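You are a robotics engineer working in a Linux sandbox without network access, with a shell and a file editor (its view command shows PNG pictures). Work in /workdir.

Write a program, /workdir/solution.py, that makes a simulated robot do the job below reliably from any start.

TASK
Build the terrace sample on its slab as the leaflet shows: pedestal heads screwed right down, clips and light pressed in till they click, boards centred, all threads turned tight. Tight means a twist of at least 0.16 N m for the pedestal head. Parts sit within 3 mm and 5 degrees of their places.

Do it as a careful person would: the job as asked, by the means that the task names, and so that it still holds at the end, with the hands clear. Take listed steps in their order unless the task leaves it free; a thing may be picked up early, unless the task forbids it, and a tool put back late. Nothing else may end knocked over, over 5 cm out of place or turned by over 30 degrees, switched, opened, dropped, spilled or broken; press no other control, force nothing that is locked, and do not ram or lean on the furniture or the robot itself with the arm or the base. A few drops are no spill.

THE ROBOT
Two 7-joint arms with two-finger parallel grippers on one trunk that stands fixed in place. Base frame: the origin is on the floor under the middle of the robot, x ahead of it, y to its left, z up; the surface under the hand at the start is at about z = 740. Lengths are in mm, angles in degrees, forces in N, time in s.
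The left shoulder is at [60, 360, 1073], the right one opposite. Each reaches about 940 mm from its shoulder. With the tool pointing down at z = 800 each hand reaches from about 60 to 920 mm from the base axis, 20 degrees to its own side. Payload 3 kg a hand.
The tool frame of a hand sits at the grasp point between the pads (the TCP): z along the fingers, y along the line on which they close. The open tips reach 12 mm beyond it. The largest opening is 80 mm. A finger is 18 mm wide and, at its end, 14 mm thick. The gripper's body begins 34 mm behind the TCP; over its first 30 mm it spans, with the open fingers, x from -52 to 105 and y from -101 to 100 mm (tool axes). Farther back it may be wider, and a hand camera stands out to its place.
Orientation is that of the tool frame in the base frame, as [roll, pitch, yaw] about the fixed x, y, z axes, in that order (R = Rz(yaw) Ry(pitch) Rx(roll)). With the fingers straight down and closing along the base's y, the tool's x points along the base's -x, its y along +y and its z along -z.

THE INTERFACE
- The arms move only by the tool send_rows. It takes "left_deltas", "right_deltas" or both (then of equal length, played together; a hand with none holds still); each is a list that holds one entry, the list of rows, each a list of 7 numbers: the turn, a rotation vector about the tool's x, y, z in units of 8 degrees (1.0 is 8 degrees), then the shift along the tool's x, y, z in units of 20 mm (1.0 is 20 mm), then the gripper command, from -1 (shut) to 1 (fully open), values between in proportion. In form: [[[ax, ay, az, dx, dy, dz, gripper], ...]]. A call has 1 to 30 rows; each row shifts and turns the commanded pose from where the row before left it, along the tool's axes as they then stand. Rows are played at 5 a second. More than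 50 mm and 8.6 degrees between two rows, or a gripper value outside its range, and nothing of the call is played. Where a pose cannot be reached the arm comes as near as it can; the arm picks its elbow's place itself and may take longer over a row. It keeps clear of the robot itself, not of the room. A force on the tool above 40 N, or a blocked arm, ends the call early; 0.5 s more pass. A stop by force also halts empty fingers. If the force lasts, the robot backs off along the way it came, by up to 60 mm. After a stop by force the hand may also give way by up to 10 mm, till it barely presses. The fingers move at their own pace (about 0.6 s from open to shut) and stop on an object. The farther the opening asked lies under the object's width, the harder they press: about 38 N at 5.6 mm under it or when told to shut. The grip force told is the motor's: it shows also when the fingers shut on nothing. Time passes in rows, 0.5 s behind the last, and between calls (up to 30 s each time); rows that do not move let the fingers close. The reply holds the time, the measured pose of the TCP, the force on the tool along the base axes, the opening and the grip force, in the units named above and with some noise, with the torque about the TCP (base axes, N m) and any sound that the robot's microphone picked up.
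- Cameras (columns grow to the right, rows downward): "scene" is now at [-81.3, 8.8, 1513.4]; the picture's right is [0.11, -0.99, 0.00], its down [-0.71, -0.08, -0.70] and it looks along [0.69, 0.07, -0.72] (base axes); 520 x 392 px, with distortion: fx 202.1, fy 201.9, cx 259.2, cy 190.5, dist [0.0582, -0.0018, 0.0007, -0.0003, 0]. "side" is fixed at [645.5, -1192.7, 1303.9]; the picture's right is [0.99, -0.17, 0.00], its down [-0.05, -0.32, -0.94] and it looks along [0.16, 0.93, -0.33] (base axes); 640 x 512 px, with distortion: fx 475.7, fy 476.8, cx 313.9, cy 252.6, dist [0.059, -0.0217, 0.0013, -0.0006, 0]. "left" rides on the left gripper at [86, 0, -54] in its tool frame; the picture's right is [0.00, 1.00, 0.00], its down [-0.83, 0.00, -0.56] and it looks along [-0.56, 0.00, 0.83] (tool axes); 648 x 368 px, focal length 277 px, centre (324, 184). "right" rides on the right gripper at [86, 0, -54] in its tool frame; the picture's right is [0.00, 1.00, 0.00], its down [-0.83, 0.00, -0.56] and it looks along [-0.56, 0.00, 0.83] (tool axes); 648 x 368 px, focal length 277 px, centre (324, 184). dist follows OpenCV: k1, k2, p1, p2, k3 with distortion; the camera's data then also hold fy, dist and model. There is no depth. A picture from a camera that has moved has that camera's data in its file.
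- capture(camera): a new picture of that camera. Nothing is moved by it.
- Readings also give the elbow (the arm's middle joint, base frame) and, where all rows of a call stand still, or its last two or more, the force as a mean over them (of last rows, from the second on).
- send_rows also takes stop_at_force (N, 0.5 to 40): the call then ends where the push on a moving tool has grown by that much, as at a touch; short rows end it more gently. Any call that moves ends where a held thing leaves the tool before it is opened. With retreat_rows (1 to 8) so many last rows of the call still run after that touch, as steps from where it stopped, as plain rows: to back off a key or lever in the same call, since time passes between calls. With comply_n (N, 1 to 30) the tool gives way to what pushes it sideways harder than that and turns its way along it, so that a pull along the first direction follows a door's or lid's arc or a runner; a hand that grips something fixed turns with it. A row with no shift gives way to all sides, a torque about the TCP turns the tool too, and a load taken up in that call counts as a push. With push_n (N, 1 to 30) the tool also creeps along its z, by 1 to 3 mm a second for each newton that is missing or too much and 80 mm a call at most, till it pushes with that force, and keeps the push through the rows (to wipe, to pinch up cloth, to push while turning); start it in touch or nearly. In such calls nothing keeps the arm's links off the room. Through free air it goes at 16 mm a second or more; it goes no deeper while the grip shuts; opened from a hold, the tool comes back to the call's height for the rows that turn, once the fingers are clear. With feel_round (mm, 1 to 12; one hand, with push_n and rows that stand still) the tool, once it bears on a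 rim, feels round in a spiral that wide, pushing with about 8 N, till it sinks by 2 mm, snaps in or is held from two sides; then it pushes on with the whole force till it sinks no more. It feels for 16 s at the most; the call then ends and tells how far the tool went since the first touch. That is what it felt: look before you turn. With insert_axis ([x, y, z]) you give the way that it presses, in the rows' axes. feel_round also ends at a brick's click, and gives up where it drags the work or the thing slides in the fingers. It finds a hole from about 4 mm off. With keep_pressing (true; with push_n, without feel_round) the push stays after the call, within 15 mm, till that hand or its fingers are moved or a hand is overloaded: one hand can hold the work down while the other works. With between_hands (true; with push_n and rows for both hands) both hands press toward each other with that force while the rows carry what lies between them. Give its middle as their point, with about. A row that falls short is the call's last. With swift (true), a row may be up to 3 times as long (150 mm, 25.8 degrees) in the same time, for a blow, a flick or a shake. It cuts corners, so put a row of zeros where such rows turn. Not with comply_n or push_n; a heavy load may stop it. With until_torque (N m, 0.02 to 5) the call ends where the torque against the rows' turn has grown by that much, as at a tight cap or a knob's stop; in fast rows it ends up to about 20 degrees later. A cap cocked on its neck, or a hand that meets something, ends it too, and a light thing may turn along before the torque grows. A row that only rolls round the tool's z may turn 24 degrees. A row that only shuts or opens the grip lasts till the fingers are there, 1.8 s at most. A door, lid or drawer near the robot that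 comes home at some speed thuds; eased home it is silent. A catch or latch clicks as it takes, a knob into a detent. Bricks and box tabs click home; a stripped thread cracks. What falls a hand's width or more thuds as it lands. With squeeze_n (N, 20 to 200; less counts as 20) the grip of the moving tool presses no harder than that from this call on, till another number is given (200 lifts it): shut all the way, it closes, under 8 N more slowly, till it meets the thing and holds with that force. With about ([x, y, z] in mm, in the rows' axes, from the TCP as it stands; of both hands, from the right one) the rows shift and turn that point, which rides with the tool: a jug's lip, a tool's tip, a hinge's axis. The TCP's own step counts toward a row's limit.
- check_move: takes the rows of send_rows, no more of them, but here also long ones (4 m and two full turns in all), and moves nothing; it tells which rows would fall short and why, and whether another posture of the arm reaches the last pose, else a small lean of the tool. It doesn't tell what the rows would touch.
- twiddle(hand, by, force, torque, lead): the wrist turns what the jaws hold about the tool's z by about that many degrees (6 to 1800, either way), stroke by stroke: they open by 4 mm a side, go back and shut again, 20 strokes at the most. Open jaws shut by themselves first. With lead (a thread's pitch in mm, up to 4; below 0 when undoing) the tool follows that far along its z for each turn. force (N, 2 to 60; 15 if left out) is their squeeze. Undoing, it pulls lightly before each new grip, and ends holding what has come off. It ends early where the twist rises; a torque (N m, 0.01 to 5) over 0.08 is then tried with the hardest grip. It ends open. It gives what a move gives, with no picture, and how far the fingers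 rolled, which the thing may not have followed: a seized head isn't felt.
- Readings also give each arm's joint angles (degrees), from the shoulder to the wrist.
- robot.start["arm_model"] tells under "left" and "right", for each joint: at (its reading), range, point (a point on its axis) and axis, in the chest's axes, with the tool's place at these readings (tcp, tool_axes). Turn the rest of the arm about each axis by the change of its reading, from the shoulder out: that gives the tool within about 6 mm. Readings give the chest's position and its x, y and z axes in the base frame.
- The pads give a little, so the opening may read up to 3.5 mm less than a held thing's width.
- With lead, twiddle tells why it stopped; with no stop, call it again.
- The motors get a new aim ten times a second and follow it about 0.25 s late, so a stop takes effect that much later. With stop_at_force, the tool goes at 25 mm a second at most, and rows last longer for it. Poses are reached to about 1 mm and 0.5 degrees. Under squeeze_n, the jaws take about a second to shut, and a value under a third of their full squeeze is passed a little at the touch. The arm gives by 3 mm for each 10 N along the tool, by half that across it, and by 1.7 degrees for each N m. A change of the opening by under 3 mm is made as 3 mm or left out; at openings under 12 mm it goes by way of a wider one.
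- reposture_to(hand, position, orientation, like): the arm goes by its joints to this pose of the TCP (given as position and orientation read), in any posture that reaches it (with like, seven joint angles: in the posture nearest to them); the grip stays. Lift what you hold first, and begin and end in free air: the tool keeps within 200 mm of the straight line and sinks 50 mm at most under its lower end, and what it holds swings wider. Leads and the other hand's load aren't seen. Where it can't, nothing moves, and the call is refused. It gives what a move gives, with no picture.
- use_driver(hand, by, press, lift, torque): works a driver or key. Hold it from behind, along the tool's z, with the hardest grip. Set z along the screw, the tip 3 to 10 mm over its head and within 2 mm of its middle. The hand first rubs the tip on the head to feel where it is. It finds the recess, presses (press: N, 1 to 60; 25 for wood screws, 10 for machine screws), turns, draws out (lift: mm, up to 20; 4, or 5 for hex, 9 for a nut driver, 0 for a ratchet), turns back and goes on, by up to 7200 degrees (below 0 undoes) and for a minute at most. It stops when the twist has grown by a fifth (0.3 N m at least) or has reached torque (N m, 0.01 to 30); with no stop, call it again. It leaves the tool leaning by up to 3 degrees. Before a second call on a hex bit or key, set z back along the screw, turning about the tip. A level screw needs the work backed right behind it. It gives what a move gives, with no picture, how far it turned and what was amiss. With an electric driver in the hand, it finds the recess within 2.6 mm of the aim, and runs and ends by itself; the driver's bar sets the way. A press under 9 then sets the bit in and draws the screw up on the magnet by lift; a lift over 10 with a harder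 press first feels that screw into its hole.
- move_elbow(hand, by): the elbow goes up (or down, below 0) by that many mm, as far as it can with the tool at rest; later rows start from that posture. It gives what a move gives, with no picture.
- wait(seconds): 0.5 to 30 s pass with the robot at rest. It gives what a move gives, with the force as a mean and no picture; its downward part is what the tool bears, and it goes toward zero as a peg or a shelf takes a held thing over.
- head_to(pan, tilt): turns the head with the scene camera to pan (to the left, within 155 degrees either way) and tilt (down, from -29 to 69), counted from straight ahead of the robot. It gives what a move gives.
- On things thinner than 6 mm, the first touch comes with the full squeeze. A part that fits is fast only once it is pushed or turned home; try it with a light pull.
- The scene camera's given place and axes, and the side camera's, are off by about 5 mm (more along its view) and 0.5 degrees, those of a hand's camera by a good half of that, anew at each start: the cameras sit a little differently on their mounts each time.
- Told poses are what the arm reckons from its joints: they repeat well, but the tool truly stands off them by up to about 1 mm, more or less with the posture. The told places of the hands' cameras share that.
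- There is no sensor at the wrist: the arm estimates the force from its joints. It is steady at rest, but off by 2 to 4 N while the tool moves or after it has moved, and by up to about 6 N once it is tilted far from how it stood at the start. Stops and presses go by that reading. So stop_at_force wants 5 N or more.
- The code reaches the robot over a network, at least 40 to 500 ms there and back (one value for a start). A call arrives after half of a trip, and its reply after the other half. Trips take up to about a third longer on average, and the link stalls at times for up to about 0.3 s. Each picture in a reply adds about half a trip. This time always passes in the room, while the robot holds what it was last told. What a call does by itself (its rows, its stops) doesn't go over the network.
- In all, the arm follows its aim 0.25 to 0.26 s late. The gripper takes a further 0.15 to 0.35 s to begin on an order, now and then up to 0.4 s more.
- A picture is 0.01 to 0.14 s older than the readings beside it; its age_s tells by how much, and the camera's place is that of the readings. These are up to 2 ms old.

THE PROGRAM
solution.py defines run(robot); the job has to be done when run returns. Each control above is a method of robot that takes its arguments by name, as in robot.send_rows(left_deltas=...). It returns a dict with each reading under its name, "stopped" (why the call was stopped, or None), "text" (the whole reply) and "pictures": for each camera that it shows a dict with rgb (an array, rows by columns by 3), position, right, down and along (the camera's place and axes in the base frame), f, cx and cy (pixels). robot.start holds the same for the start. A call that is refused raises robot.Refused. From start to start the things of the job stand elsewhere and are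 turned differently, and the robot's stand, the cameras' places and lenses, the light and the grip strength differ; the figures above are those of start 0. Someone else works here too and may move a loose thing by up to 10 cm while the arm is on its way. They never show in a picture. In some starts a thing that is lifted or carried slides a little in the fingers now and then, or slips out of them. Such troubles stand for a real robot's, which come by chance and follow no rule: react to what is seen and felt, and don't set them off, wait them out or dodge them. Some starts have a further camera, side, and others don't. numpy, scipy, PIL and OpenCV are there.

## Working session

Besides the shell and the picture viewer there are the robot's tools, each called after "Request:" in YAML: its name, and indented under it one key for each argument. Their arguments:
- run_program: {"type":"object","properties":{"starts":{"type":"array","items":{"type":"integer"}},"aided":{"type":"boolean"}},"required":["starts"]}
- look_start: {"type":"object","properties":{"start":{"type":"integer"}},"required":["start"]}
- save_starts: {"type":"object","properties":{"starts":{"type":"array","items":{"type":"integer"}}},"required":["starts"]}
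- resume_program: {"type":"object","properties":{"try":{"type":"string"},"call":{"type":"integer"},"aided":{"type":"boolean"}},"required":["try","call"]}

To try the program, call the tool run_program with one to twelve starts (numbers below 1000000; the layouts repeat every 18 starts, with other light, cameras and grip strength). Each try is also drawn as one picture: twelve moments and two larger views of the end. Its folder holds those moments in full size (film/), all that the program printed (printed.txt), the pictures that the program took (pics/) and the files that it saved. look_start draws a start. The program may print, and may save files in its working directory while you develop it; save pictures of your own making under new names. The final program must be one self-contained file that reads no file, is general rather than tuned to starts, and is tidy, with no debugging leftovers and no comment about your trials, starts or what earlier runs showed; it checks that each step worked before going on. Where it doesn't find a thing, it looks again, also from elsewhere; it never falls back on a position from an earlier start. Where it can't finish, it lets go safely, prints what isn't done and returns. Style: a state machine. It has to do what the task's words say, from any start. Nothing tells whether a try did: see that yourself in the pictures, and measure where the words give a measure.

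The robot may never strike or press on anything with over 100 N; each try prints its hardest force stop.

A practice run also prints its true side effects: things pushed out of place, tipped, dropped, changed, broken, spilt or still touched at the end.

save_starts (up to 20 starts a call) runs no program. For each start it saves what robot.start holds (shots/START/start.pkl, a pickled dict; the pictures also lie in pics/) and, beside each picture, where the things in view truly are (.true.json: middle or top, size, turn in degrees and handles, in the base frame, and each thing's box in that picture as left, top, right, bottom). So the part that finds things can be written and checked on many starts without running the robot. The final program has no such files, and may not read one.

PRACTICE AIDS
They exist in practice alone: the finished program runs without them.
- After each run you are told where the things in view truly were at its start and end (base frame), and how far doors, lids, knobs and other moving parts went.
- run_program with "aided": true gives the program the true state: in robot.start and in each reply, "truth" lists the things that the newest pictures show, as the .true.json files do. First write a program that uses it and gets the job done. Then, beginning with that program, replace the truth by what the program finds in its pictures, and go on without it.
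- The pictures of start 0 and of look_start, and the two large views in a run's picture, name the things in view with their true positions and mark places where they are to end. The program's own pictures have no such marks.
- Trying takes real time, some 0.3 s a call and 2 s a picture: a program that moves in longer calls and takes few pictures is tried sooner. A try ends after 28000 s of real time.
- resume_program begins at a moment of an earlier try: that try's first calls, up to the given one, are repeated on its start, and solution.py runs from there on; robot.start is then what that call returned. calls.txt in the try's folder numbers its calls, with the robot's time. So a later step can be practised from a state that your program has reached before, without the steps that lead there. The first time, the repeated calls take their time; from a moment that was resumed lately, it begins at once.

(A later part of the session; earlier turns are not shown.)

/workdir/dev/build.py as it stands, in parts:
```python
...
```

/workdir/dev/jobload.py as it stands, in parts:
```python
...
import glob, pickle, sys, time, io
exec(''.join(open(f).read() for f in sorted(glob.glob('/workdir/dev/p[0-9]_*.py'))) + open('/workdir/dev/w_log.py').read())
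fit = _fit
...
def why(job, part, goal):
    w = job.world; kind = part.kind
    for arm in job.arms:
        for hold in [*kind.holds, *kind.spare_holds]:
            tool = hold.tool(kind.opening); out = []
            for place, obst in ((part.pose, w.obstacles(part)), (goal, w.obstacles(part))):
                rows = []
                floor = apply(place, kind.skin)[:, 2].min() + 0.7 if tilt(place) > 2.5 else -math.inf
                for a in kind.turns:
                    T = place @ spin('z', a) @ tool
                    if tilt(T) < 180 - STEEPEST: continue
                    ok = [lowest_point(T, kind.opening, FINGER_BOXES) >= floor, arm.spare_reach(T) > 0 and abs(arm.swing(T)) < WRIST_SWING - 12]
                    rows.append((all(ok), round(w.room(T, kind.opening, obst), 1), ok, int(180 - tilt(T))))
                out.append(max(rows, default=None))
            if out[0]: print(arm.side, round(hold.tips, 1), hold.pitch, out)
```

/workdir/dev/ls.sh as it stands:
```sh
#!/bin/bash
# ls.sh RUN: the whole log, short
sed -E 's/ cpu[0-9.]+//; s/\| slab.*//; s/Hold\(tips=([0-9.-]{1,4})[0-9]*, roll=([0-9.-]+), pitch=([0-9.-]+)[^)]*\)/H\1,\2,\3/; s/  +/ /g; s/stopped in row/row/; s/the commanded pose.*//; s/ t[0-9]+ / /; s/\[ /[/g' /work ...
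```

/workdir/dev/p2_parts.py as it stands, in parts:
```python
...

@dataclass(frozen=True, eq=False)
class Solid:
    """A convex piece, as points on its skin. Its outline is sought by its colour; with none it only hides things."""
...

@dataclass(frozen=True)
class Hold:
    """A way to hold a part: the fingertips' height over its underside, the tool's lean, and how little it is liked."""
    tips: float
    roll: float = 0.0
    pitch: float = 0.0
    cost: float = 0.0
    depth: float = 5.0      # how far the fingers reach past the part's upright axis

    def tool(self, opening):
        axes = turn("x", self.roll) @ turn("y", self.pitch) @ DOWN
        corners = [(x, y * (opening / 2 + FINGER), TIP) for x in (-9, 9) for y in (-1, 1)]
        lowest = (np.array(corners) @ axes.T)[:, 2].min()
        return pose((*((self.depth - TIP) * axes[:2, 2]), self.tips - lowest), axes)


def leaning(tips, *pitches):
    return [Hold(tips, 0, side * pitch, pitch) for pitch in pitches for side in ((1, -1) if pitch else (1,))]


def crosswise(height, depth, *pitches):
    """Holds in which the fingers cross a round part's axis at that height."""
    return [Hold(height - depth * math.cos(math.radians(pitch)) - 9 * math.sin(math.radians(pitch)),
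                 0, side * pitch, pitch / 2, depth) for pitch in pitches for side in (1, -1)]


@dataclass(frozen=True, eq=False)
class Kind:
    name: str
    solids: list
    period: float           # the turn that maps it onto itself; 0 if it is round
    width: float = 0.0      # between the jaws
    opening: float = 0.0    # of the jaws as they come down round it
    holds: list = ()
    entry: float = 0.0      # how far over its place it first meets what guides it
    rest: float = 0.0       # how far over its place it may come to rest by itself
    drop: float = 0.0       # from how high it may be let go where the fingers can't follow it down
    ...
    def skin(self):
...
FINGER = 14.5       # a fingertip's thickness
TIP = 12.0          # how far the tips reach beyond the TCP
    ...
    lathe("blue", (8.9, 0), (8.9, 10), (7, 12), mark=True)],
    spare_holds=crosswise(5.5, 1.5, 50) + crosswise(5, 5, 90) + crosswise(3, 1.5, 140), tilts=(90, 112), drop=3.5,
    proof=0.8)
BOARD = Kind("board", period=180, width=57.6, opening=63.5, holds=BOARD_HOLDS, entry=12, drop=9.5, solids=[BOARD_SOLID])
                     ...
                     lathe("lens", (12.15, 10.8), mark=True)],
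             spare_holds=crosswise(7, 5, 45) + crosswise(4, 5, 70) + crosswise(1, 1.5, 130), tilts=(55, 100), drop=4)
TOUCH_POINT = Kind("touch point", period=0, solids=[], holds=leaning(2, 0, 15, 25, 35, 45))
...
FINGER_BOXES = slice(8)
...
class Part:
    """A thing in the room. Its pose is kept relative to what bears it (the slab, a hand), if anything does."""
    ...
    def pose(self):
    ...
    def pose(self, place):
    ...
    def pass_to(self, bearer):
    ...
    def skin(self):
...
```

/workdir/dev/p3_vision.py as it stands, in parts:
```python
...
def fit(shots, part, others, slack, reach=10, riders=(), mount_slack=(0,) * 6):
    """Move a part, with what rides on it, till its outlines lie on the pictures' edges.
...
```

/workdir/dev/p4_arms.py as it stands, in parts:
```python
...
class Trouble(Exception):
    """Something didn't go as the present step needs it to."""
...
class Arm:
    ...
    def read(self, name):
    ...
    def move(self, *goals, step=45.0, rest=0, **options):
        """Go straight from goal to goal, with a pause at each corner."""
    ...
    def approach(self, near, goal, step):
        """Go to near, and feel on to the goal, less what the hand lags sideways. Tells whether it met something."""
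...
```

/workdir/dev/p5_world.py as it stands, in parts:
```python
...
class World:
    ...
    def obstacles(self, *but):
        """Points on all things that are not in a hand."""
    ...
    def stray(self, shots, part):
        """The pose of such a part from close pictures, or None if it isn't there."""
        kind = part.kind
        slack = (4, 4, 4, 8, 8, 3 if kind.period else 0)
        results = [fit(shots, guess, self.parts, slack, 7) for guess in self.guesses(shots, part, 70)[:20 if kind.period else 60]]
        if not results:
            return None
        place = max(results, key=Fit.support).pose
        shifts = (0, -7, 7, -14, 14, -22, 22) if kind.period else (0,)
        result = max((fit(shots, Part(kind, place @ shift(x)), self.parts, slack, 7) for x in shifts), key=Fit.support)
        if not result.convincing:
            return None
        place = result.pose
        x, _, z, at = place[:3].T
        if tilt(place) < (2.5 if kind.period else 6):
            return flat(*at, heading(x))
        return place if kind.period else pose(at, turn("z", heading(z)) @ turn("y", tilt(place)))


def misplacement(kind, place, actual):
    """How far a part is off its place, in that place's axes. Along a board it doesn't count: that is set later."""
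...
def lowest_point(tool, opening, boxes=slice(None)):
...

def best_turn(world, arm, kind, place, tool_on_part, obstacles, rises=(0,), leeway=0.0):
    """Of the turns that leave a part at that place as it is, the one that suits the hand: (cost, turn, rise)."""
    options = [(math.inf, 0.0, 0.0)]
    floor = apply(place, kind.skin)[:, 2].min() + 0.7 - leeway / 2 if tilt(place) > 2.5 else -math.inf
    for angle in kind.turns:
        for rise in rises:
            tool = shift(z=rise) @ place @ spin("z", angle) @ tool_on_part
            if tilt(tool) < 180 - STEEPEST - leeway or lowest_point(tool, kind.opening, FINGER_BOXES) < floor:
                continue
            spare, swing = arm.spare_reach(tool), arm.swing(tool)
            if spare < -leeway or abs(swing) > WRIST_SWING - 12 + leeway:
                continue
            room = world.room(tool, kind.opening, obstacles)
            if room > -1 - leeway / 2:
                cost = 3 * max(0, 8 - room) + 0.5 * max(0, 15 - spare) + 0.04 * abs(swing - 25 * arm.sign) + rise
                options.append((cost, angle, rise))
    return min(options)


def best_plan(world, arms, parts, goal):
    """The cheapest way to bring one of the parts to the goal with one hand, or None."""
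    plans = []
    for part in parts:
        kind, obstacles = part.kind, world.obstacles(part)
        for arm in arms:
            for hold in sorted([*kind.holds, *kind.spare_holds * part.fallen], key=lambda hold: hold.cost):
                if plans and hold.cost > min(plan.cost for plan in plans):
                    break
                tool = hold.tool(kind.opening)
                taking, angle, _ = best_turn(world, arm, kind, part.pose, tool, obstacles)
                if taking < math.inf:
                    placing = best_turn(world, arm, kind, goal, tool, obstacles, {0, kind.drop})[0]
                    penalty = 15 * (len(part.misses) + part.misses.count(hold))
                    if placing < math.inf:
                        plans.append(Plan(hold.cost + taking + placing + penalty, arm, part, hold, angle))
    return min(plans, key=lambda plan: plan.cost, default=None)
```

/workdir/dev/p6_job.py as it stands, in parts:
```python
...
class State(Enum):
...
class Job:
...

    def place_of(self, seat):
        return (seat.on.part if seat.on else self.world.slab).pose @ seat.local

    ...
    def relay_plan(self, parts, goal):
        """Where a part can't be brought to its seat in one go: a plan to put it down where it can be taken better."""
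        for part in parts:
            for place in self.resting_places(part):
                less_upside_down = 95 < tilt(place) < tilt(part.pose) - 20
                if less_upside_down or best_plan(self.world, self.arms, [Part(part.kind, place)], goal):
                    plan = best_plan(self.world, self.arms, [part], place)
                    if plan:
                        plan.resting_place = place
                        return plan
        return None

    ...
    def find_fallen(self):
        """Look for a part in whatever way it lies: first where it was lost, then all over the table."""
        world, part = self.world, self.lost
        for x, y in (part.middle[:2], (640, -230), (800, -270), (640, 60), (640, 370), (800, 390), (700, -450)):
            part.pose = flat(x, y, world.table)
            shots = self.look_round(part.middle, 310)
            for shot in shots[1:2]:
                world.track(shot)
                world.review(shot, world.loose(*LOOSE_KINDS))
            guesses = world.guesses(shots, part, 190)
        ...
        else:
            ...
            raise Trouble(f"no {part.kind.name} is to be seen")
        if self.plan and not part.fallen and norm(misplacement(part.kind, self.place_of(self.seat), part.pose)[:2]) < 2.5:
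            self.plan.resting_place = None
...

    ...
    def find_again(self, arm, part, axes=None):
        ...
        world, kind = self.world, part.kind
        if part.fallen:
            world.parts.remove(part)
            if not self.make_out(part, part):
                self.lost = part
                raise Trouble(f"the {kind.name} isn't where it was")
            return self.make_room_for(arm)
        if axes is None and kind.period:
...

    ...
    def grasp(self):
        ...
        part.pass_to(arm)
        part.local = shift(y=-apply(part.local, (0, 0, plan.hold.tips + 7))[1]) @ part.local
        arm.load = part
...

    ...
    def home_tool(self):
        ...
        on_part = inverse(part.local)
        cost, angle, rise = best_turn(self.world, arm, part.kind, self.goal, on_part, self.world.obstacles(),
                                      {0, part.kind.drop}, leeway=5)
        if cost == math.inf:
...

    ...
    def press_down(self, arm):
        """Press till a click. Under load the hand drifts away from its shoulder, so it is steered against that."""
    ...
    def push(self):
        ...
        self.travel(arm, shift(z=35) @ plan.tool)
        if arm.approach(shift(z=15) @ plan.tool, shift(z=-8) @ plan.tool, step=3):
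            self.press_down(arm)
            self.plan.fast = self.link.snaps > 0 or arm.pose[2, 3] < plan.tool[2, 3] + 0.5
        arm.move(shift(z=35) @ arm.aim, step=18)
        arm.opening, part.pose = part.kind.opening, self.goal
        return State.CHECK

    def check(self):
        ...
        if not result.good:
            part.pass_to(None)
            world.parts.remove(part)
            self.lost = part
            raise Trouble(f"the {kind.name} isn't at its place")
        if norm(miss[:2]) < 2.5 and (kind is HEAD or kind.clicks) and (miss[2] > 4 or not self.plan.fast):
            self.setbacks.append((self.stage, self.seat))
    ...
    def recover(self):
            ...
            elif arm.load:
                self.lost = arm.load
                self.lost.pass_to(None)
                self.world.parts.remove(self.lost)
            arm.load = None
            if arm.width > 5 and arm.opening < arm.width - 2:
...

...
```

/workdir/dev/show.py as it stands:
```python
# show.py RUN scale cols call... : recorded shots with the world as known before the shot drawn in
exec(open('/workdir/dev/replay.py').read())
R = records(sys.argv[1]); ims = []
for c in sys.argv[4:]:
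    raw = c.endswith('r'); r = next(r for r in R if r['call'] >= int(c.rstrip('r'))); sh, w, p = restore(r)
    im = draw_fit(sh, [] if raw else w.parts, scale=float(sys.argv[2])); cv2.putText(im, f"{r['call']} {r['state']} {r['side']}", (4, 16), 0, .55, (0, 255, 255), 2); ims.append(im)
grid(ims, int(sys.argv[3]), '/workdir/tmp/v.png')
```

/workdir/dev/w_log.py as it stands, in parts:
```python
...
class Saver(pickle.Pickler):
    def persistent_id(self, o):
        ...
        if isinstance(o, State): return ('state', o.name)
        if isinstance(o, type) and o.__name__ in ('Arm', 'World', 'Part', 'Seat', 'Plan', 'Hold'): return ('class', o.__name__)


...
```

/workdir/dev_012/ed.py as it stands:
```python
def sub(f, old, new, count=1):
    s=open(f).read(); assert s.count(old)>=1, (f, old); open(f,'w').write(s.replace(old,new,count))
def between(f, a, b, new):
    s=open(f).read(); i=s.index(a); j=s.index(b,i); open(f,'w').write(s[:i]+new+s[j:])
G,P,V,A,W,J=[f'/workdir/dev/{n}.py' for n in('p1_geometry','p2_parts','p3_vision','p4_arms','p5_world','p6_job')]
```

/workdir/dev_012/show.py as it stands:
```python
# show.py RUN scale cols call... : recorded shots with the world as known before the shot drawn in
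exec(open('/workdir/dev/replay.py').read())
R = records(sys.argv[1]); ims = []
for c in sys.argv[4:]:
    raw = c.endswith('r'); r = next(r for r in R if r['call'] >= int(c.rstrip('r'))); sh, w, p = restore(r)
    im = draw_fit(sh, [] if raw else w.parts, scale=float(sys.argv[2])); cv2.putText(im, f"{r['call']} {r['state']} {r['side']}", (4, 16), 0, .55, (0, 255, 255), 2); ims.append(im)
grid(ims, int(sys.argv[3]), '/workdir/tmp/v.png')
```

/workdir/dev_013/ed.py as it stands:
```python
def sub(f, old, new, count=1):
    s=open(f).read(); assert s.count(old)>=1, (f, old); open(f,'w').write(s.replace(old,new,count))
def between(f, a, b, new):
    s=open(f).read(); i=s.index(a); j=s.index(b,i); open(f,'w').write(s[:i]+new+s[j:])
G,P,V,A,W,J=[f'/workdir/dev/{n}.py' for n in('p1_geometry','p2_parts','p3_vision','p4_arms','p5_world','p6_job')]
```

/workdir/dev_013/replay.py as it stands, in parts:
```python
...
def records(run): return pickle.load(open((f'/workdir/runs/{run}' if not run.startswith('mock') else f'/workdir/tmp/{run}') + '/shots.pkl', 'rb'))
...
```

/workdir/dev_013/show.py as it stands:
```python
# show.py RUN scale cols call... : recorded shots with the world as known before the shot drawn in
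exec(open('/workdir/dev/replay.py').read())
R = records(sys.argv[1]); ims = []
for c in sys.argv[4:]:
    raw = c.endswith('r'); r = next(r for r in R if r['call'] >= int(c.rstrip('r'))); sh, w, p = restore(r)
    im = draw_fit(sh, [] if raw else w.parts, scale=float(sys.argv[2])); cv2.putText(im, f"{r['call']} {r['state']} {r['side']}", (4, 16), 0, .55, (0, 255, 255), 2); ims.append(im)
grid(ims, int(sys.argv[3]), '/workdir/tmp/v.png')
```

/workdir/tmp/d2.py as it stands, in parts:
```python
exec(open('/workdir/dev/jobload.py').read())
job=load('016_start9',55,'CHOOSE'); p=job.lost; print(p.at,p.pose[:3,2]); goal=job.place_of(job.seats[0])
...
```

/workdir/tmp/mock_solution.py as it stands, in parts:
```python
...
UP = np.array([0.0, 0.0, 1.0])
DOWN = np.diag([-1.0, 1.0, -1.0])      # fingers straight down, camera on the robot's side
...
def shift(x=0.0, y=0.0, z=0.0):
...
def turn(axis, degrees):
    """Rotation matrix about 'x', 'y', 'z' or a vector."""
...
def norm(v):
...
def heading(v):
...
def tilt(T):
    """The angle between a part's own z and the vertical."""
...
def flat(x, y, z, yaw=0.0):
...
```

```bash
cd /workdir; dev/ls.sh $(ls runs | tail -1) | head -50
```

```text
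[431] CHOOSE>SIGHT seat16 left board [568.1 371.7 739.7] H8,0.0,0.0 turn 0 cost 5 
[431] SIGHT>GRASP board [567.9 371.9 739.5] err [-0.1 -0.1 -0.1] dyaw 0.4 tilt 0.0/0
 ! practice drop at [595.6, 295.6, 899.2]
CARRY: the board left the fingers
[441] FIND_FALLEN>CHOOSE board [565.1 371.4 739.6] err [-0.9 -0.6 -0.1] dyaw -0.5 tilt 5.8/0 
[453] CHOOSE>SIGHT seat16 left board [565.1 371.4 739.6] H8,0.0,0.0 turn 0 cost 5 
[453] SIGHT>GRASP board [566. 371.4 738.6] err [-1. -0.6 -1. ] dyaw -0.6 tilt 0.0/0
[471] CHECK>CHOOSE board [760. 52. 834.9] err [-0. -0. -0.7] dyaw 0.4 tilt 0.0/0 
[473] CHOOSE>SIGHT seat17 left board [660.8 358.6 739.4] H8,0.0,0.0 turn 180 cost 5 
[473] SIGHT>GRASP board [660. 358.4 739.3] err [0. -0.6 -0.3] dyaw -0.2 tilt 0.0/0
 ! practice drop at [598.0, 202.6, 908.3]
CARRY: the board left the fingers
[483] FIND_FALLEN>CHOOSE board [546. 254. 740.1] err [-0.4 -0.2 0.4] dyaw 0.0 tilt 3.9/180 
[495] CHOOSE>SIGHT seat17 left board [546. 254. 740.1] H8,0.0,0.0 turn 180 cost 5 
[495] SIGHT>GRASP board [545.7 254. 739.6] err [-0.6 -0.2 -0.1] dyaw -0.0 tilt 4.1/180
LOWER: the board doesn't go into its place
[507] LOWER>RECOVER off [-0.9 0.3 26. ] F[-0.2 0.3 -1.9]
LOWER: the board doesn't go into its place
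[517] LOWER>RECOVER off [-1.7 0.1 26.4] F[0.3 -0.8 -1.3]
[552] CHOOSE>SIGHT seat17 left board [545.7 254. 739.6] H13,0.0,0.0 turn 0 cost 23 
[552] SIGHT>GRASP board [545.2 253.8 739.8] err [-1.1 -0.4 0.1] dyaw -0.2 tilt 3.9/180
LOWER: the board doesn't go into its place
[564] LOWER>RECOVER off [0.2 0.2 25.4] F[-1. -0.5 -1.1]
LOWER: the board doesn't go into its place
[574] LOWER>RECOVER off [-0.8 0.1 25.7] F[1. 0. -2.]
[609] CHOOSE>SIGHT seat17 left board [545.2 253.8 739.8] H8,0,-12 turn 0 cost 50 
[609] SIGHT>GRASP board [545. 254.5 739.5] err [-0.4 -0.8 -0.1] dyaw -0.5 tilt 4.2/180
LOWER: the board doesn't go into its place
[621] LOWER>RECOVER off [0.7 0. 25.7] F[-0.4 -1.2 -0.4]
LOWER: the board doesn't go into its place
[631] LOWER>RECOVER off [-3. -0. 26.4] F[0. 0.1 0.1]
```

```bash
cd /workdir; python3 - <<'E'
exec(open('/workdir/dev/replay.py').read())
print([(r['call'],r['state'][:5]) for r in records('020_start9')][:34])
E
python3 dev/show.py 020_start9 0.66 3 449r 451r 453r 491r 493r 495r 2>&1 | tail -1
```

```text
[(433, 'SIGHT'), (443, 'FIND_'), (445, 'FIND_'), (447, 'FIND_'), (449, 'FIND_'), (451, 'FIND_'), (453, 'FIND_'), (455, 'SIGHT'), (457, 'SIGHT'), (459, 'SIGHT'), (465, 'CARRY'), (473, 'CHECK'), (475, 'SIGHT'), (485, 'FIND_'), (487, 'FIND_'), (489, 'FIND_'), (491, 'FIND_'), (493, 'FIND_'), (495, 'FIND_'), (497, 'SIGHT'), (499, 'SIGHT'), (501, 'SIGHT'), (507, 'CARRY'), (517, 'CARRY'), (547, 'CARRY'), (554, 'SIGHT'), (556, 'SIGHT'), (558, 'SIGHT'), (564, 'CARRY'), (574, 'CARRY'), (604, 'CARRY'), (611, 'SIGHT'), (613, 'SIGHT'), (615, 'SIGHT')]
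```

View /workdir/tmp/v.png

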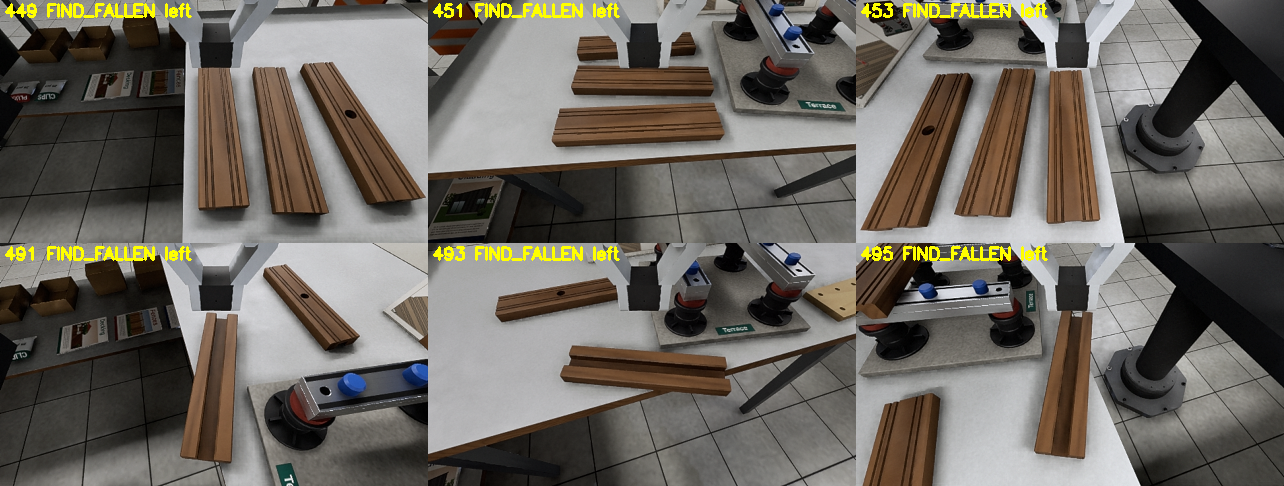

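```bash
cd /workdir; cat > tmp/e8.py <<'E'
exec(open('/workdir/dev/ed.py').read())
between(W, '        place = result.pose\n        x, _, z, at', '\n\ndef misplacement', '''        x, _, z, at = result.pose[:3].T
        if tilt(result.pose) < 10:
            level = fit(shots, Part(kind, flat(*at, heading(x))), self.parts, (*slack[:3], 0, 0, slack[5]), 7)
            if level.score > result.score - 0.15:
                return level.pose
        return result.pose if kind.period else pose(at, turn("z", heading(z)) @ turn("y", tilt(result.pose)))
''')
f='/workdir/dev/fallen_cases.txt'; s=open(f).read().rstrip()[:-1]
s+=""" ('020_start9', (449, 451, 453), 'board', (566, 372), 60, (566, 372, 0)),
 ('020_start9', (491, 493, 495), 'board', (546, 254), 60, (546, 254, 180)),
]
"""; open(f,'w').write(s)
E
python3 tmp/e8.py; python3 dev/fallen_test.py 11 13 18 19 | cut -c1-200;  DROPS="{10:[0.6],11:[0.75],12:[0.7],13:[0.9]}" python3 dev/build.py resume 013_start9 301 CHOOSE "job.seats[15].part is not None or DEV['calls']>800"
```

```text
11 head [774.4 -92.5 776.9] tilt 13 low 8.9 share 0.67 true (775, -93, 0) 5.0s
13 joist [ 860.7 -200.9  751.6] tilt 0 low -0.1 share 0.99 true (861, -201, 0) 3.6s
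18 board [566.5 371.4 748.2] tilt 0 low -1.9 share 0.93 true (566, 372, 0) 3.0s
19 board [546.9 253.6 749.2] tilt 0 low -1.0 share 0.89 true (546, 254, 180) 3.6s
/workdir/solution.py 1861 lines
```

Request:
resume_program:
  try: "013_start9"
  call: 301
  aided: true

```text
start 9: the program ran to its end; ended at 1428 s after 473 calls; force stops 1, the hardest at 41 N; side effects: none; picture: runs/021_start9/film.png
truly, at the start (base frame, mm): pedestal slab middle [716.0, 63.0, 766.0], turned -98.0 degrees; joist pad middle [698.0, -282.0, 744.0], turned -91.0 degrees; joist pad middle [642.0, -376.0, 744.0], turned -79.0 degrees; joist pad middle [768.0, -291.0, 744.0], turned -100.0 degrees; joist pad middle [725.0, -383.0, 744.0], turned -104.0 degrees; aluminium joist middle [842.0, 392.0, 752.0], turned 2.0 degrees; aluminium joist middle [876.0, -261.0, 752.0], turned 10.0 degrees; reeded teak board middle [568.0, 372.0, 750.0], turned -92.0 degrees; drilled teak board middle [766.0, 364.0, 750.0], turned -90.0 degrees; reeded teak board middle [660.0, 359.0, 750.0], turned -95.0 degrees; pedestal head middle [715.0, -144.0, 766.0], turned -90.0 degrees; pedestal head middle [693.0, -217.0, 766.0], turned -95.0 degrees; pedestal head middle [794.0, -133.0, 766.0], turned -87.0 degrees; pedestal head middle [769.0, -219.0, 766.0], turned -85.0 degrees; board clip middle [566.0, -148.0, 754.0], turned -86.0 degrees; board clip middle [569.0, -196.0, 754.0], turned -86.0 degrees
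truly, at the end (base frame, mm): pedestal slab middle [695.0, 63.0, 766.0], turned -99.0 degrees; joist pad middle [770.0, -29.0, 807.0], turned -69.0 degrees; joist pad middle [620.0, 155.0, 807.0], turned -27.0 degrees; joist pad middle [596.0, -3.0, 807.0], turned -79.0 degrees; joist pad middle [794.0, 129.0, 807.0], turned -52.0 degrees; aluminium joist middle [683.0, -16.0, 823.0], turned 82.0 degrees; aluminium joist middle [707.0, 142.0, 823.0], turned 81.0 degrees; reeded teak board middle [568.0, 372.0, 750.0], turned -92.0 degrees; drilled teak board middle [766.0, 364.0, 750.0], turned -90.0 degrees; reeded teak board middle [660.0, 359.0, 750.0], turned -95.0 degrees; pedestal head middle [794.0, 129.0, 804.0], turned -69.0 degrees; pedestal head middle [620.0, 156.0, 804.0], turned -48.0 degrees; pedestal head middle [596.0, -3.0, 804.0], turned -77.0 degrees; pedestal head middle [770.0, -29.0, 804.0], turned -50.0 degrees; board clip middle [707.0, 142.0, 837.0], turned -7.0 degrees; board clip middle [749.0, -25.0, 837.0], turned -80.0 degrees
104 log lines; last: [772] t1428 PARK>DONE cpu0.0
CARRY: the clip left the fingers
CARRY: the clip left the fingers
CARRY: the clip left the fingers
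FIND_FALLEN: no clip is to be seen
CARRY: the clip left the fingers
DRAG: the clip had to be shifted
DRAG: the clip had to be shifted
PRESS: the right arm was stopped: stopped in row 1 (right hand): the force on the tool passed its limit at 41 N (the rea
PUSH: the clip is out of reach
CHECK: the clip doesn't go home
Not done: clip, clip, board, board, drilled board, light
```

```bash
cd /workdir; dev/ls.sh $(ls runs | tail -1) | sed -E 's/ err \[[^]]*\]//' | head -70
```

```text
[301] CHOOSE>SIGHT seat10 left clip [613.1 -146.1 751.7] H2,0,0 turn 300 cost 0 
[301] SIGHT>GRASP clip [613.2 -146. 751.7] tilt 0.0/0
 ! practice drop at [691.7, -6.9, 897.4]
CARRY: the clip left the fingers
[311] FIND_FALLEN>CHOOSE clip [664.4 -156.6 746.7] tilt 53.1/53 
[324] CHOOSE>SIGHT seat10 right clip [664.4 -156.6 746.7] H2,0,24 turn 180 cost 52 
[324] SIGHT>GRASP clip [664.4 -156.6 746.7] tilt 53.0/53
[341] CHECK>PUSH clip [772.6 132.5 834.6] tilt 0.0/0 
[343] PUSH>CHECK
[354] CHECK>CHOOSE clip [771.9 131.9 834.2] tilt 0.0/0 
[356] CHOOSE>SIGHT seat11 left clip [565.2 -149.2 751.7] H2,0,0 turn 300 cost 0 
[356] SIGHT>GRASP clip [565.4 -148.9 751.7] tilt 0.0/0
 ! practice drop at [673.2, 68.7, 910.4]
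CARRY: the clip left the fingers
[366] FIND_FALLEN>CHOOSE clip [635.1 -9.8 843.6] tilt 90.9/90 
[379] CHOOSE>SIGHT seat11 left clip [635.1 -9.8 843.6] H-2.3,0,-50 turn 0 cost 53 
[379] SIGHT>GRASP clip [635. -9.7 843.6] tilt 91.0/90
[397] CHECK>PUSH clip [706.7 141.4 835.3] tilt 0.0/0 
[399] PUSH>CHECK
[409] CHECK>CHOOSE clip [706.2 141.6 835.1] tilt 0.0/0 
[411] CHOOSE>SIGHT seat12 right clip [619.8 -241.7 751.5] H2,0,0 turn 30 cost 0 
[411] SIGHT>GRASP clip [619.9 -241.5 751.5] tilt 0.0/0
 ! practice drop at [637.0, 19.8, 906.9]
CARRY: the clip left the fingers
FIND_FALLEN: no clip is to be seen
[422] FIND_FALLEN>RECOVER clip [700. -450. 739.7] tilt 0.0/0 
[539] CHOOSE>SIGHT seat12 right clip [572.6 -244.9 751.6] H2,0,0 turn 30 cost 0 
[539] SIGHT>GRASP clip [573. -245.5 751.6] tilt 0.0/0
[547] LOWER>PRESS off [0.3 0.2 1.5] F[2.4 0.1 0.4]
[560] CHECK>CHOOSE clip [641.2 151.4 835.2] tilt 0.0/0 
[562] CHOOSE>SIGHT seat13 right clip [618.5 -194.7 751.4] H2,0,0 turn 30 cost 0 
[562] SIGHT>GRASP clip [618.3 -195. 751.4] tilt 0.0/0
 ! practice drop at [748.5, -26.7, 919.8]
CARRY: the clip left the fingers
[571] FIND_FALLEN>CHOOSE clip [730.4 -71.8 763.4] tilt 91.8/0 
[589] CHOOSE>SIGHT seat13 right clip [569.9 -197.5 751.5] H2,0,0 turn 45 cost 1 
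[589] SIGHT>GRASP clip [570.5 -197. 751.5] tilt 0.0/0
[602] CHECK>PUSH clip [749. -25.8 835.4] tilt 0.0/0 
[604] PUSH>CHECK
[613] CHECK>CHOOSE clip [748. -26.1 835.3] tilt 0.0/0 
[615] CHOOSE>DRAG
DRAG: the clip had to be shifted
[627] FIND_FALLEN>CHOOSE clip [729.7 -105.9 748.8] tilt 91.1/0 
[639] CHOOSE>DRAG
DRAG: the clip had to be shifted
[651] FIND_FALLEN>CHOOSE clip [704.1 -101.2 741.7] tilt 0.0/0 
[663] CHOOSE>SIGHT seat14 right clip [704.1 -101.2 741.7] H2,0,0 turn 90 cost 2 
[663] SIGHT>GRASP clip [704.2 -101. 741.7] tilt 0.0/0
[671] LOWER>PRESS off [0.5 0.1 0.7] F[1.5 0. 0.1]
 ! 683 ['row 1 (right hand): the force on the tool passed its limit at 41 N (the readings are from after the']
PRESS: the right arm was stopped: row 1 (right hand): the force on the tool passed its limit at 41 N (the readings are from after the stop); 
[674] PRESS>RECOVER off [0.8 0.5 -2.4] F[1. 0.6 2.3]
[687] LOWER>PRESS off [0.3 0.4 -2.5] F[2. -0.2 4. ]
[700] CHECK>PUSH clip [683.6 -16.3 835.5] tilt 0.0/0 
[702] PUSH>CHECK
[715] CHECK>PUSH clip [684. -16.5 835.4] tilt 0.0/0 
[717] PUSH>CHECK
[730] CHECK>PUSH clip [684.9 -16. 835.4] tilt 0.0/0 
[732] PUSH>CHECK
[745] CHECK>PUSH clip [684. -16. 838.2] tilt 0.0/0 
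[749] PUSH>CHECK
[763] CHECK>PUSH clip [683.7 -15.5 840.8] tilt 0.0/0 
PUSH: the clip is out of reach
CHECK: the clip doesn't go home
[768] CHECK>GIVE_UP clip [683.8 -15.5 840.9] tilt 0.0/0 
Not done: clip, clip, board, board, drilled board, light
[772] GIVE_UP>PARK
[772] PARK>DONE
```

```bash
cd /workdir; python3 - <<'E'
exec(open('/workdir/dev/replay.py').read())
print([r['call'] for r in records('021_start9') if r['state']=='FIND_FALLEN' and (420<r['call']<450 or r['call']>570)])
E
python3 dev/show.py 021_start9 0.66 3 423r 425r 427r 659r 661r 663r 2>&1 | tail -1
```

```text
[425, 427, 429, 432, 434, 436, 439, 441, 443, 446, 448, 573, 575, 577, 579, 581, 583, 585, 587, 589, 629, 631, 633, 635, 637, 639, 653, 655, 657, 659, 661, 663]
```

View /workdir/tmp/v.png

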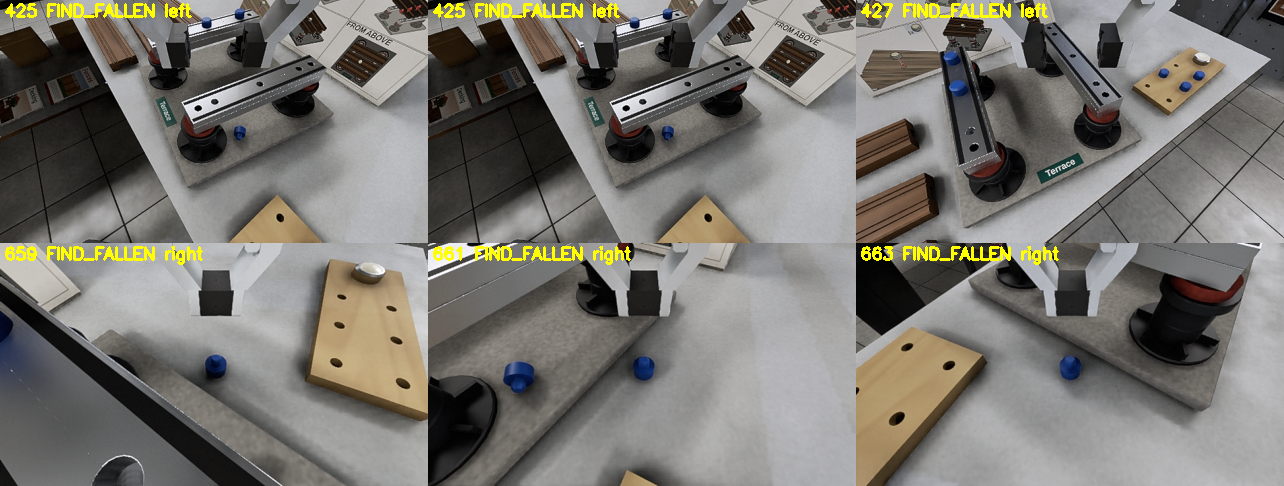

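```bash
cd /workdir; cat > tmp/e9.py <<'E'
exec(open('/workdir/dev/ed.py').read())
between(P, '@dataclass(frozen=True)\nclass Hold', '@dataclass(frozen=True, eq=False)\nclass Kind', '''@dataclass(frozen=True)
class Hold:
    """A way to hold a part: the fingertips' height over its underside, the tool's lean, and how little it is liked."""
    height: float
    roll: float = 0.0
    pitch: float = 0.0
    cost: float = 0.0
    depth: float = 5.0      # how far the fingers reach past the part's upright axis

    @property
    def axes(self):
        return turn("x", self.roll) @ turn("y", self.pitch) @ DOWN

    def tool(self, opening):
        corners = [(x, y * (opening / 2 + FINGER), TIP) for x in (-9, 9) for y in (-1, 1)]
        lowest = (np.array(corners) @ self.axes.T)[:, 2].min()
        return pose((*((self.depth - TIP) * self.axes[:2, 2]), self.height - lowest), self.axes)


class CrossHold(Hold):
    """A hold for a round part that has fallen over. Its height is where the fingers cross the part's axis."""

    def tool(self, opening):
        return pose(self.height * UP + (self.depth - TIP) * self.axes[:, 2], self.axes)


def leaning(height, *pitches):
    return [Hold(height, 0, side * pitch, pitch) for pitch in pitches for side in ((1, -1) if pitch else (1,))]


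def crosswise(height, depth, *pitches, rolls=(0,)):
    return [CrossHold(height, roll, side * pitch, pitch / 2 + abs(roll), depth)
            for pitch in pitches for roll in rolls for side in (1, -1)]


''')
sub(P, '''    spare_holds=crosswise(5.5, 1.5, 50) + crosswise(5, 5, 90) + crosswise(3, 1.5, 140), tilts=(90, 112), drop=3.5,
    proof=0.8)''', '''    proof=0.8, tilts=(90, 112),
    spare_holds=(crosswise(5.5, 1.5, 50) + crosswise(5, 5, 90) + crosswise(3, 1.5, 140)
                 + crosswise(3, 4, 70, 90, 110, rolls=(-60, -30, 30, 60, 90))))''')
sub(P, ', tilts=(55, 100), drop=4)', ', tilts=(55, 100))')
sub(J, 'plan.hold.tips + 7', 'plan.hold.height + 7')
between(W, 'def best_turn(', '    floor = ', '''def best_turn(world, arm, kind, place, tool_on_part, obstacles, placing=False, leeway=0.0):
    """Of the turns that leave a part at that place as it is, the one that suits the hand: (cost, turn, rise).

    The rise is how far over its place the part has to be let go, as the fingers can't follow it down.
    """
    options = [(math.inf, 0.0, 0.0)]
    under = -lowest_point(tool_on_part, kind.opening, FINGER_BOXES)
    rises = {0, kind.drop, (under + 1.2) * (under > 0.5)} if placing else {0}
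''')
sub(W, 'obstacles, {0, kind.drop})[0]', 'obstacles, placing=True)[0]')
sub(J, '''self.world.obstacles(),
                                      {0, part.kind.drop}, leeway=5)''', '''self.world.obstacles(),
                                      placing=True, leeway=5)''')
sub(W, '''        if not results:
            return None
''', '''        results = [result for result in results if Part(kind, result.pose).skin[:, 2].min() > self.table - 4]
        if not results:
            return None
''')
sub(J, '''        if arm.approach(shift(z=15) @ plan.tool, shift(z=-8) @ plan.tool, step=3):
            self.press_down(arm)
            self.plan.fast = self.link.snaps > 0 or arm.pose[2, 3] < plan.tool[2, 3] + 0.5
        arm.move(shift(z=35) @ arm.aim, step=18)
        arm.opening, part.pose = part.kind.opening, self.goal
        return State.CHECK
''', '''        met = arm.approach(shift(z=15) @ plan.tool, shift(z=-8) @ plan.tool, step=3)
        if met:
            self.press_down(arm)
        self.plan.fast = met and (self.link.snaps > 0 or arm.pose[2, 3] < plan.tool[2, 3] + 0.5)
        arm.move(shift(z=35) @ arm.aim, step=18)
        arm.opening, part.pose = part.kind.opening, self.goal
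        if not self.plan.fast:
            raise self.lose(part, "doesn't go home")
        return State.CHECK
''')
sub(J, '''    def place_of(self, seat):''', '''    def lose(self, part, how):
        """Note that a part has to be found anew, and return the trouble to raise."""
        part.pass_to(None)
        self.lost = part
        self.world.parts = [other for other in self.world.parts if other is not part]
        return Trouble(f"the {part.kind.name} {how}")

    def place_of(self, seat):''')
sub(J, '''                self.lost = part
                raise Trouble(f"the {kind.name} isn't where it was")
''', '''                raise self.lose(part, "isn't where it was")
''')
sub(J, '''            self.lost = part
        if not result.good or part''', '''            raise self.lose(part, "doesn't lie as it did")
        if not result.good or part''')
sub(J, '''        world.parts.remove(part)
        if part.fallen:
            self.lost = part
            raise Trouble(f"the {part.kind.name} had to be shifted")
''', '''        if part.fallen:
            raise self.lose(part, "had to be shifted")
        world.parts.remove(part)
''')
sub(J, '''            part.pass_to(None)
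            world.parts.remove(part)
            self.lost = part
            raise Trouble(f"the {kind.name} isn't at its place")
''', '''            raise self.lose(part, "isn't at its place")
''')
sub(J, '''                self.lost = arm.load
                self.lost.pass_to(None)
                self.world.parts.remove(self.lost)
''', '''                self.lose(arm.load, "fell")
''')
sub(J, 'if self.plan and not part.fallen and norm(misplacement(part.kind, self.place_of(self.seat), part.pose)[:2]) < 2.5:', '''miss = misplacement(part.kind, self.place_of(self.seat), part.pose)
        if self.plan and self.plan.part is part and not part.fallen and norm(miss[:2]) < 2.5:''')
sub(J, '''                    if plan:
                        plan.resting_place = place
''', '''                    if plan:
                        self.setbacks.append((self.stage, self.seat))
                        plan.resting_place = place
''')
f='/workdir/dev/fallen_cases.txt'; s=open(f).read().rstrip()[:-1]
s+=""" ('021_start9', (659, 661, 663), 'clip', (704, -101), 60, (704, -101, 180)),
 ('021_start9', (585, 587, 589), 'clip', (730, -72), 60, (730, -72, 90)),
 ('021_start9', (320, 322, 324), 'clip', (664, -156), 60, (664, -156, 53)),
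]
"""; open(f,'w').write(s)
sub('/workdir/dev/jobload.py','hold.tips','hold.height')
sub('/workdir/dev/w_log.py',"'Plan', 'Hold')","'Plan', 'Hold', 'CrossHold')")
sub('/workdir/dev/ls.sh',r's/Hold\(tips=',r's/(Cross)?Hold\(height=')
sub('/workdir/dev/ls.sh',r'H\1,\2,\3',r'H\2,\3,\4')
E
python3 tmp/e9.py; python3 dev/fallen_test.py 8 20 21 22 | cut -c1-200; grep -n "tips" dev/*.py dev/*.sh | cut -c1-120
```

```text
8 clip [672.8 -81.1 748.2] tilt 84 low -0.9 share 0.86 true (672, -82, 90) 3.1s
20 clip [ 704.1 -101.2  749.9] tilt 178 low 0.0 share 0.87 true (704, -101, 180) 2.0s
21 clip [729.9 -74.  763.2] tilt 92 low 14.4 share 0.99 true (730, -72, 90) 2.2s
22 clip [ 665.  -159.7  749.7] tilt 53 low -0.1 share 0.98 true (664, -156, 53) 2.2s
dev/p2_parts.py:33:    """A way to hold a part: the fingertips' height over its underside, the tool's lean, and how litt
dev/p2_parts.py:101:TIP = 12.0          # how far the tips reach beyond the TCP
dev/p6_job.py:357:        """Shift a part that can't be grasped where it lies, with the shut fingertips on its top."""
dev/p6_job.py:530:        """Press home, with the shut fingertips, a part that sits in its hole but wasn't heard to clic
dev/lg.sh:3:sed -E 's/ cpu[0-9.]+//; s/\| slab.*//; s/Hold\(tips=//; s/roll=//; s/pitch=//; s/, cost=[0-9.]+//; s/  +/ /
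```

View /workdir/tmp/v.png

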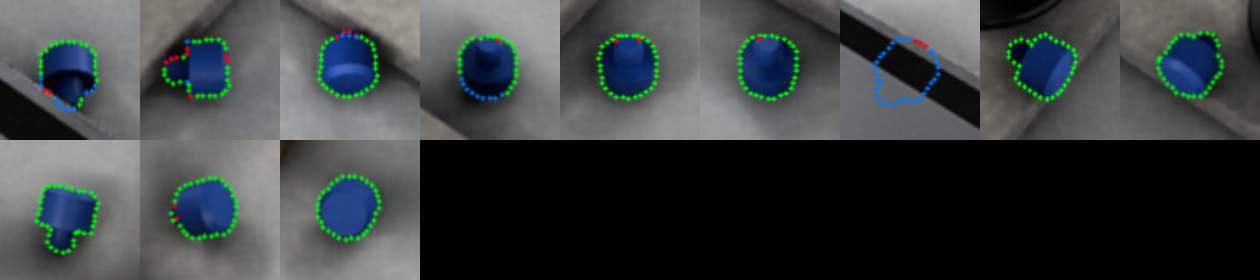

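```bash
cd /workdir && ls dev && wc -l dev/p*.py && cat dev/mockall.sh && cat dev/build.py
```

```text
audit.py
build.py
dbg.py
e1.py
e2.py
e3.py
e4.py
e5.py
e6.py
e7.py
e8.py
ed.py
fallen_cases.txt
fallen_test.py
geo.py
jobload.py
l2.sh
lg.sh
lib0.py
lib1.py
ls.sh
mock.py
mockall.sh
mont.py
p1_geometry.py
p2_parts.py
p3_vision.py
p4_arms.py
p5_world.py
p6_job.py
replay.py
show.py
vis0.py
w_log.py
   78 dev/p1_geometry.py
  224 dev/p2_parts.py
  305 dev/p3_vision.py
  182 dev/p4_arms.py
  255 dev/p5_world.py
  709 dev/p6_job.py
 1753 total
#!/bin/bash
# mockall.sh LAYOUTS...: runs the mock on each, results in tmp/mockall.txt
cd /workdir; python3 dev/build.py mock >/dev/null; : > tmp/mockall.txt
printf "%s\n" "$@" | OMP_NUM_THREADS=1 OPENBLAS_NUM_THREADS=1 xargs -P 2 -I{} sh -c 'python3 dev/mock.py {} > tmp/mock_{}.out 2>&1; echo "{}: $(tail -8 tmp/mock_{}.out | tr "\n" "|" | cut -c1-330)" >> tmp/mockall.txt'
import os, sys, glob, pickle, zlib, base64
# build.py final | dev [STOP expression] | resume RUN CALL STATE [STOP expression]
src = ''.join(open(f).read() for f in sorted(glob.glob('/workdir/dev/p[0-9]_*.py')))
mode = sys.argv[1]; out = '/workdir/solution.py'
if mode != 'final':
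    resume = None; rest = sys.argv[2:]
    if mode == 'resume':
        saves = pickle.load(open(f'/workdir/runs/{rest[0]}/saves.pkl', 'rb')); key = int(rest[1]), rest[2]
        resume = base64.b64encode(zlib.compress(pickle.dumps((*key, saves[key])))).decode(); rest = rest[3:]
    src += open('/workdir/dev/w_log.py').read() + f'\nDROPS = {os.environ.get("DROPS", "{}")}\nRESUME = {resume!r}\nSTOP = lambda job, state: {rest[0] if rest else False}\n'
    if mode == 'mock': out = '/workdir/tmp/mock_solution.py'
open(out, 'w').write(src); print(out, len(src.splitlines()), 'lines')
```

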